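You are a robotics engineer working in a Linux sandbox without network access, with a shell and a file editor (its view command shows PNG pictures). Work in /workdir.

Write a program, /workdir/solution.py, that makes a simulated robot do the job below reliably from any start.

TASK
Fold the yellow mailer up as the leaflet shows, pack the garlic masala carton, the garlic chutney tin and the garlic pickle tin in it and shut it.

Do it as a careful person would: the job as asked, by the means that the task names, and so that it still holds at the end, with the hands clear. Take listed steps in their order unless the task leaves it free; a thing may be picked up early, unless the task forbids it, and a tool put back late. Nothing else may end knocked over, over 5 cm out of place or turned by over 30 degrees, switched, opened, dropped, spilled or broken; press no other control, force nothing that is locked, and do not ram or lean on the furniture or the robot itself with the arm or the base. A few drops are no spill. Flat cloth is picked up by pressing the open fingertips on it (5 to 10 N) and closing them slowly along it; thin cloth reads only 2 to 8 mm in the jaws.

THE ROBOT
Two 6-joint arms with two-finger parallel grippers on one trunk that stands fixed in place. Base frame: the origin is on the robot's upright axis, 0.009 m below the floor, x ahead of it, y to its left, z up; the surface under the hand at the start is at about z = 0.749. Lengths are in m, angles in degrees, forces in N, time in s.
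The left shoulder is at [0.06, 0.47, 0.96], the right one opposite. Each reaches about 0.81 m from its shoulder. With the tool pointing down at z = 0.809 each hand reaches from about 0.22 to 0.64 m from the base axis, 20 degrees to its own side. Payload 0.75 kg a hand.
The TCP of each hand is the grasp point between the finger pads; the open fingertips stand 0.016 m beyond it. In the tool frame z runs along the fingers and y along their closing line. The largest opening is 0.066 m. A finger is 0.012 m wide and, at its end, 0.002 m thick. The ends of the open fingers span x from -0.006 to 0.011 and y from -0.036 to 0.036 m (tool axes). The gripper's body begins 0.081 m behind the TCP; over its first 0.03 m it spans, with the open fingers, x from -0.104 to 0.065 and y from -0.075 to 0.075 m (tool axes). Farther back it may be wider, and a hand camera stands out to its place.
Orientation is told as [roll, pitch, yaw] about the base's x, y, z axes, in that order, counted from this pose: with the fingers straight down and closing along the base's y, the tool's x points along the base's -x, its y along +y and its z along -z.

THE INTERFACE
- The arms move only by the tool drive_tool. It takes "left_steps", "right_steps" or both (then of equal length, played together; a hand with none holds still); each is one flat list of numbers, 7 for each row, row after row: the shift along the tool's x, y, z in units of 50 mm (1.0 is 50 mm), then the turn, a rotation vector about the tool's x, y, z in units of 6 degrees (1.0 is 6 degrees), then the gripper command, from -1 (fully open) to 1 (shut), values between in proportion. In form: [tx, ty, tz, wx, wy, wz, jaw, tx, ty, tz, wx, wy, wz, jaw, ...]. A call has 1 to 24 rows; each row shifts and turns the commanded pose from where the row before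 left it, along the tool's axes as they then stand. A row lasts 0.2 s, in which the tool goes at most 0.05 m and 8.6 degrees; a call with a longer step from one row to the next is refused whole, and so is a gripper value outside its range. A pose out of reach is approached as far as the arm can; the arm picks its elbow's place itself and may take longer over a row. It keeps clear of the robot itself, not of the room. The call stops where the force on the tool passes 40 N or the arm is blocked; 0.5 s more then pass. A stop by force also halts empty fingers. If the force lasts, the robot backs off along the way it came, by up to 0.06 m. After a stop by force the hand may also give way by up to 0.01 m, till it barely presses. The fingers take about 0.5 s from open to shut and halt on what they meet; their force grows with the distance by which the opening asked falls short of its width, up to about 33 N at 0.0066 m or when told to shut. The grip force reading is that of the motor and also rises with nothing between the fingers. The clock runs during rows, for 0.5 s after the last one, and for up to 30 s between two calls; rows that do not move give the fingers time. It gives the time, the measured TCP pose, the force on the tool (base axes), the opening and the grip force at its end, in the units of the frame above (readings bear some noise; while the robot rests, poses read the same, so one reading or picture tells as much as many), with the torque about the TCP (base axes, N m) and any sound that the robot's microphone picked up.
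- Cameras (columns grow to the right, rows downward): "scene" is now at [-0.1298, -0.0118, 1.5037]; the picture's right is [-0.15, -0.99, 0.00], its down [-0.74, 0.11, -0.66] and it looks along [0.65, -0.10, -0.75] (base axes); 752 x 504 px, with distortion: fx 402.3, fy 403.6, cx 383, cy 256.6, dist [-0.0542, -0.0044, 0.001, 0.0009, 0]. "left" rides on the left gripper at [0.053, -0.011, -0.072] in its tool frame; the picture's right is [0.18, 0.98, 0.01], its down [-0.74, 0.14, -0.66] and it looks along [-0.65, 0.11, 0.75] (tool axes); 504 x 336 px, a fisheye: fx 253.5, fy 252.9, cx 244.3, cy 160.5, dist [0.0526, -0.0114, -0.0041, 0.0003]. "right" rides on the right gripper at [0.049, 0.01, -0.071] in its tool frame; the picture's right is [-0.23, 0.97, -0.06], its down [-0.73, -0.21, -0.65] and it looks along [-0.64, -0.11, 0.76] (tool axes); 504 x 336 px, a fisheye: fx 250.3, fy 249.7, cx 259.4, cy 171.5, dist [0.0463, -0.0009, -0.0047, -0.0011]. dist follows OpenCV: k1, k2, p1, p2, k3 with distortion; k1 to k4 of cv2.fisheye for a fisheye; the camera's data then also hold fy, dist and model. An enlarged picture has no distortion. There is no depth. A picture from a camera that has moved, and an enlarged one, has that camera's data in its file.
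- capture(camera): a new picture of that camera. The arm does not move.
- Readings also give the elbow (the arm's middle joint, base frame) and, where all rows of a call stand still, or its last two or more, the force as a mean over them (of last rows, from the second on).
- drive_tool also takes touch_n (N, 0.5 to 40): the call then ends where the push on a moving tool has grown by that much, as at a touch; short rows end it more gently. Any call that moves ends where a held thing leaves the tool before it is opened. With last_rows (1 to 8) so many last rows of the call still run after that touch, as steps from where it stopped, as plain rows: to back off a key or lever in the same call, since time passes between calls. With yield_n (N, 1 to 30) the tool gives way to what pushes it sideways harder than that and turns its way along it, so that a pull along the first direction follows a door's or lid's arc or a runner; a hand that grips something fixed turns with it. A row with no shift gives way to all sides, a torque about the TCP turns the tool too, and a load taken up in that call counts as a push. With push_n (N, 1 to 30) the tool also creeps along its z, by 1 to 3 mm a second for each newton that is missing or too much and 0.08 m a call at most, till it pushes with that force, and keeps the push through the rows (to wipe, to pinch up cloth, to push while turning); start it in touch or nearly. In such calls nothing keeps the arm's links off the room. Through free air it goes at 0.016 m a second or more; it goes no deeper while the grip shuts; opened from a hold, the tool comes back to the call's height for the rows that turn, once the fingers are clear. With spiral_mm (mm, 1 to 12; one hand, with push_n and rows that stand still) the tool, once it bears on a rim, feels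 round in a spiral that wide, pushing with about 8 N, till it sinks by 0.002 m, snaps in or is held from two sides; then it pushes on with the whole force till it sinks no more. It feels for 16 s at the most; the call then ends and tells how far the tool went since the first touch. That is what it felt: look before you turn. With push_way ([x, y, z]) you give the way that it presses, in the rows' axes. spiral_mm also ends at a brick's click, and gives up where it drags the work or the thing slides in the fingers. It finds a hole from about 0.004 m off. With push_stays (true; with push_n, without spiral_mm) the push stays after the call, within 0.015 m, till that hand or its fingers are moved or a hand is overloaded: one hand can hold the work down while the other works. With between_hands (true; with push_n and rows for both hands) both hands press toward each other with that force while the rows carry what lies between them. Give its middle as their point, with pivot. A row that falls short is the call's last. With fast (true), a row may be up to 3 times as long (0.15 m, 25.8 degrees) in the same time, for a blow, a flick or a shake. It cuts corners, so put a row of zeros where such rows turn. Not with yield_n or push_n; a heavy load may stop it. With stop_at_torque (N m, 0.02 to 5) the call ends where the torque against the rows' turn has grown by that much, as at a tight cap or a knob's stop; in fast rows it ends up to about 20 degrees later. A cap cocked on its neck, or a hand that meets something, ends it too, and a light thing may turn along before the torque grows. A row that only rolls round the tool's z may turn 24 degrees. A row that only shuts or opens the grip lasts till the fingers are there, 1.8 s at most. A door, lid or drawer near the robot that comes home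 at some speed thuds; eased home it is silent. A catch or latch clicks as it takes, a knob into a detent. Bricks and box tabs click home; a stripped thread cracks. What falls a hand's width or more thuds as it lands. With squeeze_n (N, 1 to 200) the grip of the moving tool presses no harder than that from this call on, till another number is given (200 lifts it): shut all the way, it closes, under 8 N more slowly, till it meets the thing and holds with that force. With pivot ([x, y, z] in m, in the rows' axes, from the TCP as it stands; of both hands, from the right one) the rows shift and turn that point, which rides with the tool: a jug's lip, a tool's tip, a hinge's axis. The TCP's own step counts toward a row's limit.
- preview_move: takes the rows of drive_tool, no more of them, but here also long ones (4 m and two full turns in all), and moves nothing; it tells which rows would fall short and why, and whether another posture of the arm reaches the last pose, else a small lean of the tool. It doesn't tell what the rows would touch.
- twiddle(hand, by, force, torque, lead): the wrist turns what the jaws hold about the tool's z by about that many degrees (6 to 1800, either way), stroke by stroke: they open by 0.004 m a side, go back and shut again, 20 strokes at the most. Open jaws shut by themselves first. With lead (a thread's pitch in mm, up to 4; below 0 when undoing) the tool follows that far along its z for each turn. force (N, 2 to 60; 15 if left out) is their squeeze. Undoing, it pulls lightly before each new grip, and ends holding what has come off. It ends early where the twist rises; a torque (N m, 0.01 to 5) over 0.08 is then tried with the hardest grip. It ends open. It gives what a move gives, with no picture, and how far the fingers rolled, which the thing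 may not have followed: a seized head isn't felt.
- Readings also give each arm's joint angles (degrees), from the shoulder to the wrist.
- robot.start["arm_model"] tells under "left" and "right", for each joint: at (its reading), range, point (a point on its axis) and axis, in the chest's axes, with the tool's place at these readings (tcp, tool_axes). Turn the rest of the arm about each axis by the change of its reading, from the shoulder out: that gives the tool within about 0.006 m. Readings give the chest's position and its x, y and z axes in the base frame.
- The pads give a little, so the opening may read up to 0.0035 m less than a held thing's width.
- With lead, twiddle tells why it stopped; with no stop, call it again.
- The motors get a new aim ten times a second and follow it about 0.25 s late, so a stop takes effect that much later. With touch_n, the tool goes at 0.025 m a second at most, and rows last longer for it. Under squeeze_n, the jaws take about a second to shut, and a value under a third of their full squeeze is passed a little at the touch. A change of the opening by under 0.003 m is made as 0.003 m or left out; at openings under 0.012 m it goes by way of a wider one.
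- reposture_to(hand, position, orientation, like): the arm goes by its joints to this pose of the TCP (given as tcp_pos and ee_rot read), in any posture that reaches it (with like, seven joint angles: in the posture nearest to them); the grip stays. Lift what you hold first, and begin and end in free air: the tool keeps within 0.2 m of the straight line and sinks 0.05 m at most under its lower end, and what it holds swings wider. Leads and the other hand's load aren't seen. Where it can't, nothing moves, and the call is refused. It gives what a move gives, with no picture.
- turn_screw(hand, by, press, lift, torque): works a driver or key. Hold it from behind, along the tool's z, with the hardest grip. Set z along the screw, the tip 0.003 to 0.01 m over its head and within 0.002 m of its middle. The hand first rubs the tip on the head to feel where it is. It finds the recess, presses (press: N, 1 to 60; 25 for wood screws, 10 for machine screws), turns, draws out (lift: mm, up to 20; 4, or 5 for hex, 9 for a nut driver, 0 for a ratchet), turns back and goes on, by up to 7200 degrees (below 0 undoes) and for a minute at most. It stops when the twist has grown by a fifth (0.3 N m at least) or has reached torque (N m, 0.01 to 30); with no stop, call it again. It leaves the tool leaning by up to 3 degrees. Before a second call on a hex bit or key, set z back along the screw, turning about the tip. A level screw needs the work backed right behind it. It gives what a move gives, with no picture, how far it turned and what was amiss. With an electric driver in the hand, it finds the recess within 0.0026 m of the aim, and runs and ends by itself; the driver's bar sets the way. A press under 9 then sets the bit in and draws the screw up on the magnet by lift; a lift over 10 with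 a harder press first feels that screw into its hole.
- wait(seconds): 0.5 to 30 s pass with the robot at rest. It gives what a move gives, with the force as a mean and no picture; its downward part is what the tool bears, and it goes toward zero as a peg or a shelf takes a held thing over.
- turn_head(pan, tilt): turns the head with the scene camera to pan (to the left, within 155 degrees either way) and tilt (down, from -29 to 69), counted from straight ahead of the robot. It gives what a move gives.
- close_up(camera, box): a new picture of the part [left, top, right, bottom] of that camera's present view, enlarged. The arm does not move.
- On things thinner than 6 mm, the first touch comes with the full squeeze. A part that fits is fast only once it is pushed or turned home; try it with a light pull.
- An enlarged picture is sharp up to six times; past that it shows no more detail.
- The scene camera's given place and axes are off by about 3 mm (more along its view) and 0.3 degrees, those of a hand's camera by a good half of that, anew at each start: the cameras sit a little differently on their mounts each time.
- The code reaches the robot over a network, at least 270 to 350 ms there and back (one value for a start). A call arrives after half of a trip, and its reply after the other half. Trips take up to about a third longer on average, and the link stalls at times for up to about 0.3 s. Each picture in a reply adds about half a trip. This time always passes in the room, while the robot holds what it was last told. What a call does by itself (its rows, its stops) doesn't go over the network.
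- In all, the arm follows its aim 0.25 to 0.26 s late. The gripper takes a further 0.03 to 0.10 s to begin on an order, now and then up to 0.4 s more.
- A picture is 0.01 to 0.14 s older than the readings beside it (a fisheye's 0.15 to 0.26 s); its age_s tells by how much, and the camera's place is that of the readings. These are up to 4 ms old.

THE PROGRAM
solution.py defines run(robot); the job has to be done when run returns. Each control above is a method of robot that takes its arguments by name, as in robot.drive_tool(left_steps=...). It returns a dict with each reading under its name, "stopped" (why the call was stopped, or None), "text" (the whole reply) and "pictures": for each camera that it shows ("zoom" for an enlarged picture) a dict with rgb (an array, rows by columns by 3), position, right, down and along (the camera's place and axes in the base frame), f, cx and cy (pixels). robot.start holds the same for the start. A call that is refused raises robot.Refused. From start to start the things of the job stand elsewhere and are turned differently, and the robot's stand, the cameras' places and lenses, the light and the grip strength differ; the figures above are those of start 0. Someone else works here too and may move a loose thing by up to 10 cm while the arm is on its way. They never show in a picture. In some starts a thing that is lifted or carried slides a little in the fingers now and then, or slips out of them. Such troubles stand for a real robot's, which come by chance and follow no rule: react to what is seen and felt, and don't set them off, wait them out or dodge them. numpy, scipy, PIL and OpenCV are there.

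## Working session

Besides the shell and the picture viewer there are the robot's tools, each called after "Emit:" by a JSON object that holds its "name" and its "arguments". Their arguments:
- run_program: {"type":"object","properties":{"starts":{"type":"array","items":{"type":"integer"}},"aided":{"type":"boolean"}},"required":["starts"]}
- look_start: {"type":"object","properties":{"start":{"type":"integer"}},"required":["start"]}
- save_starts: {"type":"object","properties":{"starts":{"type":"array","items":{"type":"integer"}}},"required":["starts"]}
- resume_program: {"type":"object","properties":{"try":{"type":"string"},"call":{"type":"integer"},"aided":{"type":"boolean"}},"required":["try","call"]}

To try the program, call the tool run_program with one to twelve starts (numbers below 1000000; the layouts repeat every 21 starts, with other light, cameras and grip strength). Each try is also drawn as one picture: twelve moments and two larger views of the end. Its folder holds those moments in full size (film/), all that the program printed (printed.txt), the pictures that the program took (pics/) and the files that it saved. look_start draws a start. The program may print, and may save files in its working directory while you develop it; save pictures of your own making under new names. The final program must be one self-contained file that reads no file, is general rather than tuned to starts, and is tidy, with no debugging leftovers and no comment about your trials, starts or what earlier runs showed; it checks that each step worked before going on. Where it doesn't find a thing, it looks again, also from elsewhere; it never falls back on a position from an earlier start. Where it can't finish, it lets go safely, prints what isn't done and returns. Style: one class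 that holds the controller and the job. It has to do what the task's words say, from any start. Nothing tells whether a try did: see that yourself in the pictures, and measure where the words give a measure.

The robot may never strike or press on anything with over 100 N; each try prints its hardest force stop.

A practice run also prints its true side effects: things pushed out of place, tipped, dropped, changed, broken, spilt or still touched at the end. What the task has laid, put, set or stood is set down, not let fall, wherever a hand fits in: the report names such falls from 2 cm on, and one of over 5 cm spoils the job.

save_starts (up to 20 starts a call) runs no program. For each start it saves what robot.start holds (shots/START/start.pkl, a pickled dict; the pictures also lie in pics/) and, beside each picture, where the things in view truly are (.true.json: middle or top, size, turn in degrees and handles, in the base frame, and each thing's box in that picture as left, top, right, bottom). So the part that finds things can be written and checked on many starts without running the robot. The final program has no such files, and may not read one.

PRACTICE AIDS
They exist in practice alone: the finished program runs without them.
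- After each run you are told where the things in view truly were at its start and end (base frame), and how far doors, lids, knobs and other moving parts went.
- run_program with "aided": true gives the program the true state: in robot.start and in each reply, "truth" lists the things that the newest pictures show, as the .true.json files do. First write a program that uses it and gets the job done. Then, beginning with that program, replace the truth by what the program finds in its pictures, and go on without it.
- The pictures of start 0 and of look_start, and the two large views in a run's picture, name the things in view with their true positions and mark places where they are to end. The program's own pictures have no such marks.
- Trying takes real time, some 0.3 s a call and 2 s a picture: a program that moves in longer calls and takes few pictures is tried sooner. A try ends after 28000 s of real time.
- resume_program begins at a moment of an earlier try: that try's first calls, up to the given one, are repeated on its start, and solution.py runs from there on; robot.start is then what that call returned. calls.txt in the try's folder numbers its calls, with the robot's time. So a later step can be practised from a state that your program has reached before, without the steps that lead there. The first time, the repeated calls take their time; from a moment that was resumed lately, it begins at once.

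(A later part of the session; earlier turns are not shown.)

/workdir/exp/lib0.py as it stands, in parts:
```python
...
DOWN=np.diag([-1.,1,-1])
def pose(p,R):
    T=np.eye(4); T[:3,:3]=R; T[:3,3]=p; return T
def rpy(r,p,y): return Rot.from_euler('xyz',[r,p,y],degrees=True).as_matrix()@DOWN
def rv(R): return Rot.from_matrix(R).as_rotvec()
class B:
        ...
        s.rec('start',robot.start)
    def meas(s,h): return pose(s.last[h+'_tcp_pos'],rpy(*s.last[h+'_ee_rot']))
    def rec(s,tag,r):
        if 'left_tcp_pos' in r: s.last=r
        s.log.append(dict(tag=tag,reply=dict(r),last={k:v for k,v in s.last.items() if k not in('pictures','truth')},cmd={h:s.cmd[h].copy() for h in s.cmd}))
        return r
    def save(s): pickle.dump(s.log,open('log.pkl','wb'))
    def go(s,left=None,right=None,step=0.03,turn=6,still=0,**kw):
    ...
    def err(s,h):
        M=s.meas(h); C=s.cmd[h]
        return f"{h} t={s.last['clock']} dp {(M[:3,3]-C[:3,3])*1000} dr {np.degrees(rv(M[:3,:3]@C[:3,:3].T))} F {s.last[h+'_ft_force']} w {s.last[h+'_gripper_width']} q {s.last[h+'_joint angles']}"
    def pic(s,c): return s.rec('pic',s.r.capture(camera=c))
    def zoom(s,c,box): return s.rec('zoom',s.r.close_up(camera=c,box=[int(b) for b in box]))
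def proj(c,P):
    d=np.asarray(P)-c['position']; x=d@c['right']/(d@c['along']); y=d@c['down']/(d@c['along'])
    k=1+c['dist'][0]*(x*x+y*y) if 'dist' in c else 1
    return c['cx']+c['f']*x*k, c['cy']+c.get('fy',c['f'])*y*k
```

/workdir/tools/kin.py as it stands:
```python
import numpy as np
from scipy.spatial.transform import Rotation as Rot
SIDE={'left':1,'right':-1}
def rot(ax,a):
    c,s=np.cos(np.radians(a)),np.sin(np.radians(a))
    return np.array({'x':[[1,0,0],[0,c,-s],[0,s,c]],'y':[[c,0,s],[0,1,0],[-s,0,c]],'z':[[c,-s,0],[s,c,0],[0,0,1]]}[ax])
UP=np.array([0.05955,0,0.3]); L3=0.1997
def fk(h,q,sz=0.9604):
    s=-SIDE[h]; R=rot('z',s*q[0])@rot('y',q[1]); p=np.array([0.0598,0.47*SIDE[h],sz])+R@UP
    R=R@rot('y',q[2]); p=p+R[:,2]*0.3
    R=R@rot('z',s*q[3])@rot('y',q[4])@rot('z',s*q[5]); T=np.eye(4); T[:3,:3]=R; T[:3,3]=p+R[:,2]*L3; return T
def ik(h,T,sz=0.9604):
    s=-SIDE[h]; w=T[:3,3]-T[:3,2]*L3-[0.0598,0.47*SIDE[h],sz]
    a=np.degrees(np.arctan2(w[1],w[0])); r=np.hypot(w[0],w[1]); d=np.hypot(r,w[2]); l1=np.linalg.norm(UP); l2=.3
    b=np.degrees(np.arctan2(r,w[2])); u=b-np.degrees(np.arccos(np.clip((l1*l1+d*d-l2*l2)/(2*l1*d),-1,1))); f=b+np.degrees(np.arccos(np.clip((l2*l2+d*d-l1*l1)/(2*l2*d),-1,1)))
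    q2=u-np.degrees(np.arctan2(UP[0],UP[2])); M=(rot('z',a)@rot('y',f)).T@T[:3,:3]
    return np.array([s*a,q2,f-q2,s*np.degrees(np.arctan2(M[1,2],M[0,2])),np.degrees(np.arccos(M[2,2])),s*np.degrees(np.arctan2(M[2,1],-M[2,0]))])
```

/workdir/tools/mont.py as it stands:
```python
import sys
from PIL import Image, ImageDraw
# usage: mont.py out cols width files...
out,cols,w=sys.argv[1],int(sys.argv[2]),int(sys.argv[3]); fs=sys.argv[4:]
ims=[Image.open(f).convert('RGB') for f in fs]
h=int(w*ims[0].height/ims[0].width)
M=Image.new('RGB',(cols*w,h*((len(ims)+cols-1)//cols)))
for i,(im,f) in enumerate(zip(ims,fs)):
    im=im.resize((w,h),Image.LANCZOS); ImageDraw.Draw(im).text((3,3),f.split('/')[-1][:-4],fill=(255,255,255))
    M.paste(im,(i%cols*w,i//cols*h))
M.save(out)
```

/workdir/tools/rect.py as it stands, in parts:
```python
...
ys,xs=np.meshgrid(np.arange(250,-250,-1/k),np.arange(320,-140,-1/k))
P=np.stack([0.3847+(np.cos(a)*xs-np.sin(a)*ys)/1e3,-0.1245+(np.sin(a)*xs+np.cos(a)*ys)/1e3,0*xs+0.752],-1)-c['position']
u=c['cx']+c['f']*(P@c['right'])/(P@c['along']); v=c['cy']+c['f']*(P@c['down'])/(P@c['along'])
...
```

View /workdir/v/a.png

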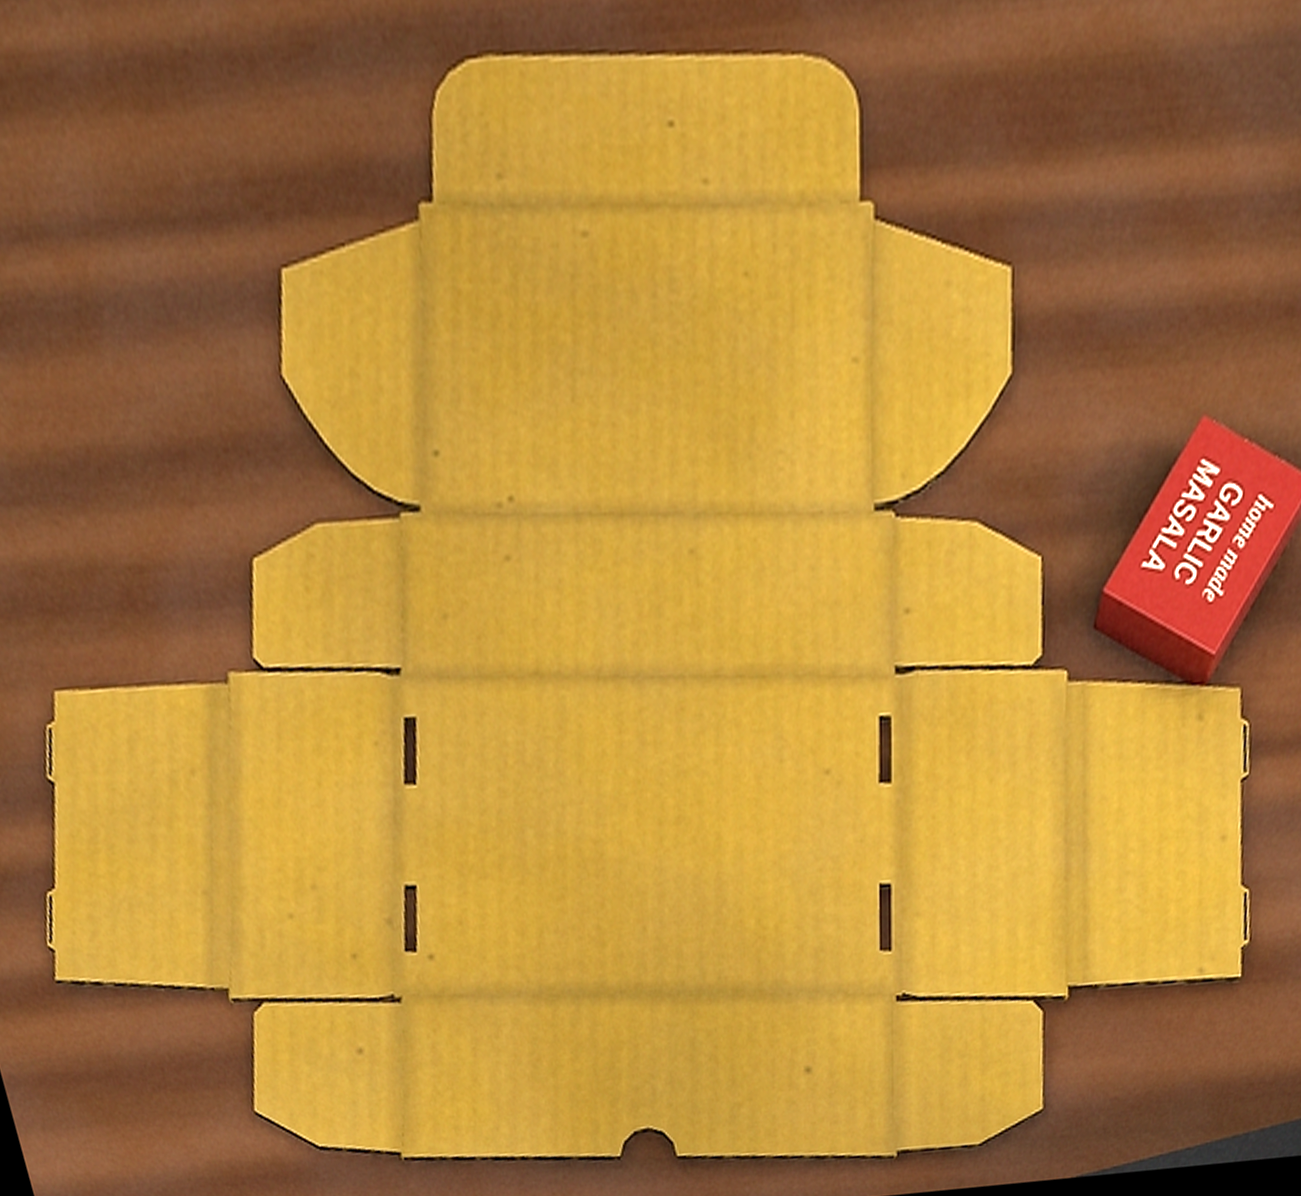

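```bash
cd /workdir
cat > tools/flatfit.py <<'E'
import sys; sys.path[:0]=['tools','exp']
import cv2, numpy as np, pickle
from kin import *; from lib0 import *
from scipy.optimize import least_squares
from scipy.ndimage import map_coordinates as mc, distance_transform_edt as edt
half=[(300.3,0),(300.3,62),(298.8,69.7),(294.4,76.1),(288,80.5),(280,82),(244.8,82),(244.8,87),(237.5,87),(217,140),(176.5,140),(150,122),(139,112),(131,100),(127,87),(124.8,87),(124.8,95),(121.5,95),(119,127),(106,151),(69.5,151),(65.8,147.5),(65.8,95),(61.5,95),(61.5,161.3),(58.5,161.3),(58.5,168),(55.5,228),(-55.5,228),(-58.5,168),(-58.5,161.3),(-61.5,161.3),(-61.5,95),(-65.8,95),(-65.8,147.5),(-69.5,151),(-106,151),(-119,127),(-121.5,95),(-124,95),(-124,11),(-116,8),(-113,0)]
loops=[half+[(x,-y) for x,y in half[-2:0:-1]]]+[[(a*19.5,b*88.8),(a*19.5,b*93.8),(a*45,b*93.8),(a*45,b*88.8)][::a*b] for a in(1,-1) for b in(1,-1)]
P=[];N=[]
for l in loops:
    l=np.array(l,float)
    for a,b in zip(l,np.roll(l,-1,0)):
        n=int(np.linalg.norm(b-a)//4); d=(b-a)/np.linalg.norm(b-a)
        for i in range(n): P.append([*(a+(b-a)*(i+.5)/n),1.5]); N.append([d[1],-d[0],0])
P=np.array(P)/1e3;N=np.array(N)
def project(c,T,P):
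    d=(P-T[:3,3])@T[:3,:3]; r=np.hypot(d[:,0],d[:,1]); t=np.arctan2(r,d[:,2]); k=c['dist']; t2=np.minimum(t,1.5)**2
    s=t*(1+t2*(k[0]+t2*(k[1]+t2*(k[2]+t2*k[3]))))/r
    return np.c_[c['cx']+c['f']*s*d[:,0],c['cy']+c['fy']*s*d[:,1]]
def camT(c): return pose(c['position'],Rot.from_matrix(np.c_[c['right'],c['down'],c['along']]).as_matrix())
def fit(c,M):
    im=cv2.GaussianBlur(c['rgb'].astype('f4'),(0,0),0.7); y=im[...,1]-im[...,2]; y/=np.percentile(y,85)
    m=y>0.55; fing=cv2.dilate(cv2.morphologyEx(((im[...,0]-im[...,2]<14)&(im.max(2)<80)).astype('u1'),cv2.MORPH_OPEN,np.ones((11,11))),np.ones((9,9)))>0
    edge=(cv2.morphologyEx(m.astype('u1'),cv2.MORPH_GRADIENT,np.ones((2,2)))>0)&~fing; D=np.minimum(edt(~edge),8)
    W=P@M[:3,:3].T+M[:3,3]; Wn=W+N@M[:3,:3].T*1e-3; T0=camT(c)
    def TT(x): return pose(T0[:3,3]+x[:3]/1e3,Rot.from_rotvec(x[3:],degrees=True).as_matrix()@T0[:3,:3])
    rs=np.random.RandomState(0); mu=np.zeros(6); sg=np.diag([5,5,5,3,3,3.])**2
    for it in range(7):
        X=rs.multivariate_normal(mu,sg,500); s=[mc(D,project(c,TT(x),W).T[::-1],order=1,cval=8).mean() for x in X]; E=X[np.argsort(s)[:25]]; mu=E.mean(0); sg=np.cov(E.T)*1.5
    x=E[0]
    for rng in(5,3,2,2):
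        u=project(c,TT(x),W); t=project(c,TT(x),W+np.cross(Wn-W,[0,0,1]))-u; n=np.c_[t[:,1],-t[:,0]]; n*=(np.sign(((project(c,TT(x),Wn)-u)*n).sum(1))/np.linalg.norm(n,axis=1))[:,None]
        o=np.arange(-rng,rng+.1,.2); S=u[:,None]+n[:,None]*o[:,None]; f=lambda S:mc(y,S.T[::-1],order=1).T
        g=f(S-n[:,None]*.7)-f(S+n[:,None]*.7); k=g.argmax(1); ok=(g.max(1)>.12)&(k>0)&(k<len(o)-1)&(mc(fing*1.,S.T[::-1],order=0,cval=1).max(0)==0)
        tg=u+n*o[k,None]
        r=least_squares(lambda x:((project(c,TT(x),W)-tg)*n).sum(1)[ok],x,loss='cauchy',f_scale=.5); x=r.x
    return TT(x),T0,np.median(abs(r.fun)),ok.sum(),project(c,TT(x),W)
def mailer(truth):
    t={x['name']:x for x in truth}; A=[[0,0]];Bq=[t['yellow mailer']['centre'][:2]]
    for n,p in {'left inner wall':(0,168.1),'right inner wall':(0,-168.1),'left wall top':(0,161.3),'right wall top':(0,-161.3),'left back ear':(93.7,95),'right back ear':(93.7,-95),'left front ear':(-93.7,95),'right front ear':(-93.7,-95)}.items():
        if 'yellow mailer '+n in t: A.append(np.array(p)/1e3); Bq.append(t['yellow mailer '+n]['pivot'][:2])
    A=np.array(A)@[1,1j];Bq=np.array(Bq)@[1,1j]; a=np.angle(((Bq-Bq.mean())*np.conj(A-A.mean())).sum()); o=Bq.mean()-np.exp(1j*a)*A.mean()
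    return pose([o.real,o.imag,np.mean(t['yellow mailer']['foot_top_z']+[t['yellow mailer']['centre'][2]])],rot('z',np.degrees(a)))
if __name__=='__main__':
    L=pickle.load(open(sys.argv[1]+'/log.pkl','rb')); M=mailer(L[0]['reply']['truth']); out=[]
    for l in L:
        for h,c in l['reply'].get('pictures',{}).items():
            if h in SIDE:
                T,T0,e,n,u=fit(c,M); r=l['last']; X=pose(r[h+'_tcp_pos'],rpy(*r[h+'_ee_rot'])); Xt=T@np.linalg.inv(T0)@X
                print(h[0],np.delete(r[h+'_joint angles'],2).round(),f'e{e:.2f} n{n}','tcp',(Xt-X)[:3,3]*1e3,'rot(tool)',np.degrees(rv(X[:3,:3].T@Xt[:3,:3])))
                out.append((h,X,Xt,e,n,l['cmd'][h]))
    pickle.dump(out,open(sys.argv[1].split('/')[-1]+'_fit.pkl','wb'))
E
python3 tools/flatfit.py runs/003_start0
```

```text
r [ 10.  -4. 104.   0.  81.  10.] e0.16 n48 tcp [-119.7   36.3   61. ] rot(tool) [ 5.8 -4.2 -4.4]
l [ 65.  43.  37.   0. 101.  65.] e0.21 n351 tcp [ 2.6  5.  -1. ] rot(tool) [-0.2  1.8 -0. ]
r [47. 23. 95. -1. 62. 47.] e0.23 n314 tcp [ 0.1  5.5 -1.4] rot(tool) [ 2.1 -4.2 -6.2]
r [47. 30. 98. -1. 52. 47.] e0.21 n205 tcp [-0.6  5.3 -1. ] rot(tool) [ 1.6 -3.9 -6.9]
r [ 40.  24. 101.  -1.  56. -35.] e0.21 n329 tcp [ 1.4  4.  -0.3] rot(tool) [ 4.2  1.5 -6.7]
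r [ 30.  15. 120.  43.  31. -81.] e0.20 n210 tcp [-6.   2.2 -4.7] rot(tool) [ 1.2  2.4 -8.1]
r [ 45.  32.  86. -11.  79. -28.] e0.40 n353 tcp [3.8 4.8 0.6] rot(tool) [ 5.4  1.2 -4.8]
r [  40.   37.   76.   -1.   68. -126.] e0.25 n271 tcp [ 2.4  4.5 -1.4] rot(tool) [-1.6  4.3 -5.8]
r [  49.   40.   71.   -1.   69. -175.] e0.21 n249 tcp [ 1.5  7.4 -1.1] rot(tool) [-4.6  1.7 -5.7]
r [  49.   40.   71.   -2.   69. -175.] e0.20 n247 tcp [ 1.6  7.2 -1.1] rot(tool) [-4.6  1.6 -5.7]
r [  49.   40.   71.   -2.   69. -175.] e0.21 n251 tcp [ 1.8  7.3 -1.1] rot(tool) [-4.6  1.6 -5.7]
r [  61.   67.   19.  -70.  106. -174.] e0.19 n135 tcp [-8.3 11.9 14.3] rot(tool) [-4.1  3.7 -1.7]
```

```bash
cd /workdir; cat > tools/calfit.py <<'E'
import sys; sys.path[:0]=['tools','exp']
from kin import *; from lib0 import *
from scipy.optimize import least_squares
np.set_printoptions(precision=2,suppress=True,linewidth=200)
O=pickle.load(open(sys.argv[1],'rb')); h=sys.argv[2]; O=[o for o in O if o[0]==h and o[4]>100 and np.linalg.norm((o[1]-o[2])[:3,3])<.04]
def model(x,X,mode):
    q=ik(h,X); T=fk(h,q+x[:6])
    if 'b' in mode: T[:3,3]+=x[6:9]/1e3
    if 't' in mode: T[:3,3]+=T[:3,:3]@x[9:12]/1e3
    if 'B' in mode:
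        R=Rot.from_rotvec(x[12:15],degrees=True).as_matrix(); c=np.array([.4,0,.8]); T=pose(c-R@c,R)@T
    return T
for mode in('','b','t','bt','bB'):
    def res(x): return np.array([np.r_[(model(x,o[1],mode)-o[2])[:3,3]*1e3,3*np.degrees(rv(o[2][:3,:3].T@model(x,o[1],mode)[:3,:3]))] for o in O])
    r=least_squares(lambda x:np.r_[res(x).ravel(),x*.03],np.zeros(15),loss='soft_l1'); print(mode,r.x,np.sqrt((res(r.x)**2).mean(0)))
    if mode in sys.argv[3:]: print(res(r.x))
E
python3 tools/calfit.py 003_start0_fit.pkl right bt
```

```text
 [ 2.12  0.1   0.21 -4.93 -1.55 -1.81  0.    0.    0.    0.    0.    0.    0.    0.    0.  ] [1.19 1.65 0.38 0.74 0.36 0.4 ]
b [ 1.35  0.56 -0.33 -5.03 -1.63 -2.48 -6.54  2.99  1.4   0.    0.    0.    0.    0.    0.  ] [0.87 1.19 0.41 0.59 0.6  0.24]
t [ 2.15  0.17  0.1  -4.89 -1.48 -1.8  -0.    0.   -0.    1.09  0.57 -0.15  0.    0.    0.  ] [0.59 1.76 0.42 0.79 0.38 0.42]
bt [ 1.42  1.01 -0.9  -5.01 -1.49 -2.45 -7.78  1.49  3.82  1.35  0.1   1.41  0.    0.    0.  ] [0.33 0.81 0.34 0.57 0.63 0.19]
[[ 0.47  0.15  0.86 -0.16  0.14 -0.25]
 [-0.59  1.27 -0.15  0.11  0.24 -0.3 ]
 [ 0.26 -0.42 -0.21  0.09 -0.51  0.1 ]
 [ 0.06  0.75  0.18 -0.4  -0.43  0.32]
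 [ 0.18 -1.22  0.11  0.15 -0.2  -0.2 ]
 [ 0.09 -0.19  0.19 -0.16  0.59 -0.11]
 [-0.19 -0.55 -0.2   0.2   0.33  0.15]
 [-0.23 -0.25 -0.05  0.19  0.36  0.13]
 [-0.45 -0.3  -0.12  0.12  0.37  0.08]
 [ 0.37  1.46 -0.44 -1.69 -1.65  0.06]]
bB [ 2.1  -0.41 -0.36 -5.16 -1.6  -2.43 -2.63 -3.15 -8.44  0.    0.   -0.   -0.65  0.77 -0.76] [0.87 1.12 0.46 0.41 0.66 0.19]
```

```bash
cd /workdir; cat > exp/e2.py <<'E'
def run(robot):
    b=B(robot); rs=np.random.RandomState(1)
    m=[t for t in robot.start['truth'] if t['name']=='yellow mailer'][0]; c=np.array(m['centre']); Rm=rot('z',m['yaw']+90)
    for i in range(26):
        tg={}
        for h,s in SIDE.items():
            while 1:
                p=c+Rm@[rs.uniform(-.06,.16),s*rs.uniform(.12,.23),rs.uniform(.04,.16)]
                R=Rm@rot('x',-s*rs.uniform(0,50))@rot('y',rs.uniform(-30,25))@rot('z',-s*rs.uniform(-10,150))@DOWN
                T=pose(p,R); q=ik(h,T)
                if np.allclose(fk(h,q),T,atol=1e-4) and q[1]<65 and 20<q[4]<110 and abs(q[5])<160 and abs(q[3])<90 and q[2]>20: break
            tg[h]=T
        b.go(**tg,still=1); b.pic('left'); b.pic('right')
        for k in range(2):
            for h in tg:
                tg[h]=fk(h,ik(h,tg[h])+rs.choice([-1,1],6)*[1,1.9,1.5,3,2,2]*(1,1,1,1,1,1)); 
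                tg[h][2,3]=max(tg[h][2,3],c[2]+.04)
            b.go(**tg,step=.008,turn=2,still=1)
    cam=robot.start['pictures']['scene']
    a=cam['along']; ri=cam['right']; dn=cam['down']
    c=cam['position']+0.62*a
    b.go(left=pose([0.3,0.4,1.0],rpy(0,0,0)),right=pose([0.38,-0.2,0.95],rpy(0,0,0)))
    for jaw in (-1,1):
      b.jaw['right']=jaw
      for xa in (-a,dn):
        z=-ri; R=np.c_[xa,np.cross(z,xa),z]; R=Rot.from_matrix(R).as_matrix()
        b.go(right=pose(c,R),still=3)
        u,v=proj(cam,c)
        b.zoom('scene',[u-30,v-42,u+96,v+42])
        if jaw<0: b.zoom('scene',[u-50,v-100,u+250,v+100])
    b.pic('right')
    b.save()
E
cat exp/lib0.py tools/kin.py exp/e2.py > solution.py
```

```text
(no output)
```

Emit:
{"name": "run_program", "arguments": {"starts": [0,3], "aided": true}}

```text
start 0: the program ran to its end; ended at 234 s after 142 calls; force stops 0; side effects: none; picture: runs/004_start0/film.png
truly, at the start (base frame, m): yellow mailer middle [0.385, -0.125, 0.751], turned -104.0 degrees; garlic masala carton middle [0.431, -0.356, 0.758], turned 136.0 degrees; yellow mailer inside top [0.388, -0.126, 0.752], turned -104.0 degrees; garlic chutney tin middle [0.655, 0.153, 0.759], turned -22.0 degrees; garlic pickle tin middle [0.251, -0.498, 0.761], turned -156.0 degrees; yellow mailer left front ear middle [0.326, 0.017, 0.751], turned to -0.0 degrees (shut 90.0, open 0.0); yellow mailer front wall middle [0.295, -0.102, 0.751], turned to 0.0 degrees (shut 90.0, open 0.0); yellow mailer left outer wall middle [0.417, 0.001, 0.751], turned to 0.0 degrees (shut 90.0, open 0.0); yellow mailer right inner wall middle [0.335, -0.318, 0.751], turned to 0.0 degrees (shut 90.0, open 0.0); yellow mailer left wall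 top middle [0.425, 0.035, 0.751], turned to 0.0 degrees (shut 90.0, open 0.0); yellow mailer right wall top middle [0.344, -0.284, 0.751], turned to 0.0 degrees (shut 90.0, open 0.0); yellow mailer left inner wall middle [0.434, 0.068, 0.751], turned to 0.0 degrees (shut 90.0, open 0.0); yellow mailer right back ear middle [0.443, -0.266, 0.751], turned to 0.0 degrees (shut 90.0, open 0.0); yellow mailer right outer wall middle [0.352, -0.251, 0.751], turned to 0.0 degrees (shut 90.0, open 0.0); yellow mailer right front ear middle [0.265, -0.221, 0.751], turned to -0.0 degrees (shut 90.0, open 0.0); yellow mailer left back ear middle [0.504, -0.029, 0.751], turned to 0.0 degrees (shut 90.0, open 0.0)
truly, at the end (base frame, m): yellow mailer middle [0.382, -0.121, 0.751], turned -106.0 degrees; garlic masala carton middle [0.427, -0.344, 0.758], turned 131.0 degrees; yellow mailer inside top [0.386, -0.122, 0.752], turned -106.0 degrees; garlic chutney tin middle [0.655, 0.153, 0.759], turned -22.0 degrees; garlic pickle tin middle [0.251, -0.498, 0.761], turned -156.0 degrees; yellow mailer front wall middle [0.293, -0.095, 0.751], turned to 0.0 degrees (shut 90.0, open 0.0); yellow mailer left front ear middle [0.328, 0.022, 0.751], turned to 0.0 degrees (shut 90.0, open 0.0); yellow mailer right front ear middle [0.261, -0.213, 0.751], turned to 0.0 degrees (shut 90.0, open 0.0); yellow mailer left outer wall middle [0.418, 0.004, 0.751], turned to 0.0 degrees (shut 90.0, open 0.0); yellow mailer left wall top middle [0.428, 0.038, 0.751], turned to -0.0 degrees (shut 90.0, open 0.0); yellow mailer right outer wall middle [0.347, -0.246, 0.751], turned to 0.0 degrees (shut 90.0, open 0.0); yellow mailer left inner wall middle [0.437, 0.071, 0.751], turned to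 -0.0 degrees (shut 90.0, open 0.0); yellow mailer right wall top middle [0.337, -0.279, 0.751], turned to -0.0 degrees (shut 90.0, open 0.0); yellow mailer back wall middle [0.472, -0.146, 0.751], turned to -0.0 degrees (shut 90.0, open 0.0); yellow mailer left back ear middle [0.504, -0.028, 0.751], turned to 0.0 degrees (shut 90.0, open 0.0); yellow mailer right inner wall middle [0.328, -0.312, 0.751], turned to -0.0 degrees (shut 90.0, open 0.0)
truly, parts that move: yellow mailer left front ear turns from 90 (shut) to 0 (open) degrees: -0 at the start, -0 to -0 on the way, 0 at the end; yellow mailer front wall turns from 90 (shut) to 0 (open) degrees: 0 at the start, 0 to 0 on the way, 0 at the end; yellow mailer left outer wall turns from 90 (shut) to 0 (open) degrees: 0 at the start, 0 to 0 on the way, 0 at the end; yellow mailer right inner wall turns from 90 (shut) to 0 (open) degrees: 0 at the start, 0 to 0 on the way, -0 at the end; yellow mailer left wall top turns from 90 (shut) to 0 (open) degrees: 0 at the start, 0 to 0 on the way, -0 at the end; yellow mailer right wall top turns from 90 (shut) to 0 (open) degrees: 0 at the start, 0 to 0 on the way, -0 at the end; yellow mailer left inner wall turns from 90 (shut) to 0 (open) degrees: 0 at the start, 0 to 0 on the way, -0 at the end; yellow mailer right back ear turns from 90 (shut) to 0 (open) degrees: 0 at the start, 0 to 0 on the way, 0 at the end

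start 3: the program ran to its end; ended at 260 s after 144 calls; force stops 0; side effects: none; picture: runs/004_start3/film.png
truly, at the start (base frame, m): yellow mailer middle [0.341, 0.027, 0.741], turned -94.0 degrees; garlic masala carton middle [0.335, 0.349, 0.75], turned -116.0 degrees; yellow mailer inside top [0.345, 0.027, 0.743], turned -94.0 degrees; garlic chutney tin middle [0.393, -0.288, 0.749], turned -113.0 degrees; garlic pickle tin middle [0.505, -0.345, 0.751], turned 167.0 degrees; yellow mailer left outer wall middle [0.35, 0.157, 0.741], turned to 0.0 degrees (shut 90.0, open 0.0); yellow mailer left wall top middle [0.353, 0.192, 0.741], turned to 0.0 degrees (shut 90.0, open 0.0); yellow mailer left front ear middle [0.258, 0.156, 0.741], turned to -0.0 degrees (shut 90.0, open 0.0); yellow mailer right inner wall middle [0.328, -0.171, 0.741], turned to 0.0 degrees (shut 90.0, open 0.0); yellow mailer right wall top middle [0.33, -0.137, 0.741], turned to 0.0 degrees (shut 90.0, open 0.0); yellow mailer front wall middle [0.249, 0.034, 0.741], turned to 0.0 degrees (shut 90.0, open 0.0); yellow mailer left back ear middle [0.441, 0.143, 0.741], turned to 0.0 degrees (shut 90.0, open 0.0); yellow mailer right outer wall middle [0.332, -0.102, 0.741], turned to 0.0 degrees (shut 90.0, open 0.0); yellow mailer left inner wall middle [0.355, 0.226, 0.741], turned to 0.0 degrees (shut 90.0, open 0.0); yellow mailer back wall middle [0.434, 0.021, 0.741], turned to -0.0 degrees (shut 90.0, open 0.0); yellow mailer right front ear middle [0.241, -0.089, 0.741], turned to -0.0 degrees (shut 90.0, open 0.0)
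truly, at the end (base frame, m): yellow mailer middle [0.341, 0.027, 0.741], turned -94.0 degrees; garlic masala carton middle [0.335, 0.349, 0.75], turned -116.0 degrees; yellow mailer inside top [0.345, 0.027, 0.743], turned -94.0 degrees; garlic chutney tin middle [0.393, -0.288, 0.749], turned -113.0 degrees; garlic pickle tin middle [0.505, -0.345, 0.751], turned 167.0 degrees; yellow mailer front wall middle [0.249, 0.034, 0.741], turned to 0.0 degrees (shut 90.0, open 0.0); yellow mailer right front ear middle [0.241, -0.089, 0.741], turned to -0.0 degrees (shut 90.0, open 0.0); yellow mailer left front ear middle [0.258, 0.156, 0.741], turned to -0.0 degrees (shut 90.0, open 0.0); yellow mailer right outer wall middle [0.332, -0.102, 0.741], turned to 0.0 degrees (shut 90.0, open 0.0); yellow mailer left outer wall middle [0.35, 0.157, 0.741], turned to 0.0 degrees (shut 90.0, open 0.0); yellow mailer left inner wall middle [0.355, 0.226, 0.741], turned to 0.0 degrees (shut 90.0, open 0.0); yellow mailer right wall top middle [0.33, -0.137, 0.741], turned to 0.0 degrees (shut 90.0, open 0.0); yellow mailer left wall top middle [0.353, 0.192, 0.741], turned to 0.0 degrees (shut 90.0, open 0.0); yellow mailer right inner wall middle [0.328, -0.171, 0.741], turned to 0.0 degrees (shut 90.0, open 0.0); yellow mailer back wall middle [0.434, 0.021, 0.741], turned to -0.0 degrees (shut 90.0, open 0.0); yellow mailer right back ear middle [0.424, -0.101, 0.741], turned to 0.0 degrees (shut 90.0, open 0.0)
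truly, parts that move: yellow mailer left outer wall turns from 90 (shut) to 0 (open) degrees: 0 at the start, 0 to 0 on the way, 0 at the end; yellow mailer left wall top turns from 90 (shut) to 0 (open) degrees: 0 at the start, 0 to 0 on the way, 0 at the end; yellow mailer left front ear turns from 90 (shut) to 0 (open) degrees: -0 at the start, -0 to -0 on the way, -0 at the end; yellow mailer right inner wall turns from 90 (shut) to 0 (open) degrees: 0 at the start, 0 to 0 on the way, 0 at the end; yellow mailer right wall top turns from 90 (shut) to 0 (open) degrees: 0 at the start, 0 to 0 on the way, 0 at the end; yellow mailer front wall turns from 90 (shut) to 0 (open) degrees: 0 at the start, 0 to 0 on the way, 0 at the end; yellow mailer left back ear turns from 90 (shut) to 0 (open) degrees: 0 at the start, 0 to 0 on the way, 0 at the end; yellow mailer right outer wall turns from 90 (shut) to 0 (open) degrees: 0 at the start, 0 to 0 on the way, 0 at the end
```

```bash
cd /workdir; ls runs; ls runs/004*0/pics | grep zoom.png
```

```text
002_start0
003_start0
004_start0
004_start3
158_zoom.png
159_zoom.png
162_zoom.png
163_zoom.png
165_zoom.png
168_zoom.png
```

```bash
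cd /workdir; python3 tools/flatfit.py runs/004_start3 > v/o.txt; awk '{for(i=1;i<=NF;i++) if($i ~ /^e[0-9]/) printf "%s %s; ", $i,$(i+1)}' v/o.txt; echo; python3 tools/calfit.py 004_start3_fit.pkl right; python3 tools/calfit.py 004_start3_fit.pkl left;  python3 tools/mont.py v/a.png 2 752 runs/004_start0/pics/1{58,59,62,63,65,68}_zoom.png
cat > tools/fric.py <<'E'
import sys; sys.path[:0]=['tools','exp']
from kin import *; from lib0 import *
np.set_printoptions(precision=2,suppress=True,linewidth=200)
for run in sys.argv[1:]:
  L=[l for l in pickle.load(open(run+'/log.pkl','rb')) if l['tag']=='go'][:78]
  for h in SIDE:
    qc=np.array([ik(h,l['cmd'][h]) for l in L]); q=np.array([ik(h,pose(l['reply'][h+'_tcp_pos'],rpy(*l['reply'][h+'_ee_rot']))) for l in L])
    e=(q-qc)[1:]; d=np.diff(qc,axis=0); Q=np.radians(q[1:]); print(run,h,sum('reach' in l['reply']['text'] for l in L))
    for j in range(6):
        out=''
        for sg in(1,-1):
            k=sg*d[:,j]>[.9,1.8,1.4,2.9,1.9,1.9][j]; out+=f'  dir{sg:+d} {e[k,j].mean():.2f} sd {e[k,j].std():.2f}'
            if j in(1,2):
                g=(np.sin(Q[:,1]+.2)+.5*np.sin(Q[:,1]+Q[:,2])) if j==1 else np.sin(Q[:,1]+Q[:,2]); p=np.polyfit(g[k],e[k,j],1); out+=f' fit {p} sd {(np.polyval(p,g[k])-e[k,j]).std():.2f}'
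        print(' j',j+1,out)
E
python3 tools/fric.py runs/004_start0 runs/004_start3
```

```text
e0.21 n256; e0.20 n329; e0.21 n363; e0.40 n127; e0.21 n295; e0.21 n327; e0.38 n290; e0.20 n294; e0.20 n181; e0.20 n255; e0.21 n283; e0.21 n272; e0.20 n441; e0.20 n193; e0.22 n387; e0.21 n361; e0.20 n265; e0.20 n265; e0.21 n354; e0.20 n317; e0.20 n281; e0.21 n285; e0.20 n230; e0.20 n198; e0.21 n314; e0.28 n239; e0.21 n148; e0.20 n262; e0.20 n309; e0.22 n237; e0.20 n287; e0.20 n239; e0.20 n313; e0.37 n300; e0.46 n92; e0.23 n155; e0.20 n340; e0.24 n224; e0.21 n309; e0.20 n235; e0.20 n310; e0.21 n245; e0.22 n185; e0.21 n349; e0.20 n318; e0.21 n225; e0.20 n284; e0.21 n309; e0.39 n222; e0.39 n136; e0.22 n207; e0.23 n351; e0.20 n242; e0.22 n218; e0.14 n29; 
 [ 0.02  0.63 -1.05 -0.64  1.95  1.39  0.    0.    0.    0.    0.    0.    0.    0.    0.  ] [1.19 1.64 1.31 0.88 0.56 0.58]
b [ 0.08 -0.15  0.49 -0.5   1.42  1.13  5.46  3.34  1.05  0.    0.    0.    0.    0.    0.  ] [1.02 0.98 0.9  0.66 0.62 0.29]
t [ 0.    1.02 -1.31 -0.67  1.94  1.34  0.    0.    0.   -0.18  1.5  -2.32  0.    0.    0.  ] [0.65 1.25 1.38 0.68 0.54 0.48]
bt [ 0.1  -0.14  0.27 -0.57  1.62  1.25  5.81  3.25 -1.56  0.06  1.49 -1.85  0.    0.    0.  ] [0.69 0.44 0.85 0.57 0.6  0.26]
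bB [-0.23  0.08  0.42 -0.18  1.45  1.16  3.21  4.32  1.76 -0.   -0.    0.   -0.2  -0.38  0.48] [0.93 0.88 0.66 0.6  0.66 0.34]
 [-0.97 -0.39  0.11  4.   -0.21  0.66  0.    0.    0.    0.    0.    0.    0.    0.    0.  ] [1.45 1.45 1.07 0.34 1.07 0.34]
b [-1.11 -0.02 -0.61  3.9   0.06  0.74 -3.52  0.7  -0.63  0.    0.    0.    0.    0.    0.  ] [1.57 1.25 0.93 0.47 0.88 0.38]
t [-1.1  -0.64  0.44  3.91 -0.23  0.57 -0.   -0.   -0.   -2.1   0.45  1.07  0.    0.    0.  ] [0.77 0.95 0.85 0.37 1.25 0.34]
bt [-1.17 -0.25 -0.4   3.8   0.1   0.76 -3.8   1.01 -2.06 -2.3   0.65 -0.14  0.    0.    0.  ] [0.84 0.57 0.62 0.46 0.97 0.4 ]
bB [-0.88 -0.08 -0.35  3.49 -0.12  0.65 -0.1   0.22  2.31 -0.    0.    0.   -0.49  0.2   0.46] [1.24 1.11 1.11 0.52 0.57 0.29]
runs/004_start0 left 0
 j 1   dir+1 -0.15 sd 0.12  dir-1 0.14 sd 0.10
 j 2   dir+1 0.04 sd 0.51 fit [ 2.95 -3.87] sd 0.37  dir-1 1.53 sd 0.50 fit [ 1.97 -0.96] sd 0.40
 j 3   dir+1 -0.86 sd 0.56 fit [-3.48  2.3 ] sd 0.52  dir-1 -0.63 sd 0.87 fit [-9.23  7.94] sd 0.71
 j 4   dir+1 0.10 sd 0.41  dir-1 0.48 sd 0.39
 j 5   dir+1 0.61 sd 0.55  dir-1 0.80 sd 0.34
 j 6   dir+1 -0.20 sd 0.71  dir-1 0.18 sd 0.53
runs/004_start0 right 0
 j 1   dir+1 -0.27 sd 0.14  dir-1 0.07 sd 0.13
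 j 2   dir+1 -0.39 sd 0.11 fit [ 0.07 -0.45] sd 0.11  dir-1 0.72 sd 0.34 fit [ 0.98 -0.01] sd 0.26
 j 3   dir+1 -0.41 sd 0.20 fit [ 0.4  -0.71] sd 0.19  dir-1 0.27 sd 0.19 fit [ 0.46 -0.09] sd 0.19
 j 4   dir+1 -0.46 sd 0.32  dir-1 -0.09 sd 0.38
 j 5   dir+1 -0.15 sd 0.22  dir-1 0.23 sd 0.23
 j 6   dir+1 -0.01 sd 0.34  dir-1 0.20 sd 0.38
runs/004_start3 left 0
 j 1   dir+1 -0.13 sd 0.14  dir-1 0.19 sd 0.12
 j 2   dir+1 -0.40 sd 0.14 fit [ 0.1 -0.5] sd 0.14  dir-1 0.92 sd 0.25 fit [0.99 0.06] sd 0.15
 j 3   dir+1 -0.38 sd 0.18 fit [-0.14 -0.28] sd 0.18  dir-1 0.36 sd 0.21 fit [ 1.17 -0.52] sd 0.17
 j 4   dir+1 0.39 sd 0.26  dir-1 0.80 sd 0.35
 j 5   dir+1 -0.03 sd 0.27  dir-1 0.34 sd 0.35
 j 6   dir+1 -0.61 sd 0.33  dir-1 -0.36 sd 0.36
runs/004_start3 right 0
 j 1   dir+1 -0.08 sd 0.10  dir-1 0.18 sd 0.12
 j 2   dir+1 -0.35 sd 0.29 fit [ 0.81 -1.24] sd 0.27  dir-1 1.06 sd 0.29 fit [ 1.91 -0.87] sd 0.12
 j 3   dir+1 -0.57 sd 0.20 fit [-0.38 -0.27] sd 0.20  dir-1 0.21 sd 0.19 fit [-0.42  0.56] sd 0.19
 j 4   dir+1 -0.36 sd 0.25  dir-1 0.16 sd 0.33
 j 5   dir+1 0.16 sd 0.19  dir-1 0.52 sd 0.25
 j 6   dir+1 0.03 sd 0.38  dir-1 0.45 sd 0.35
```

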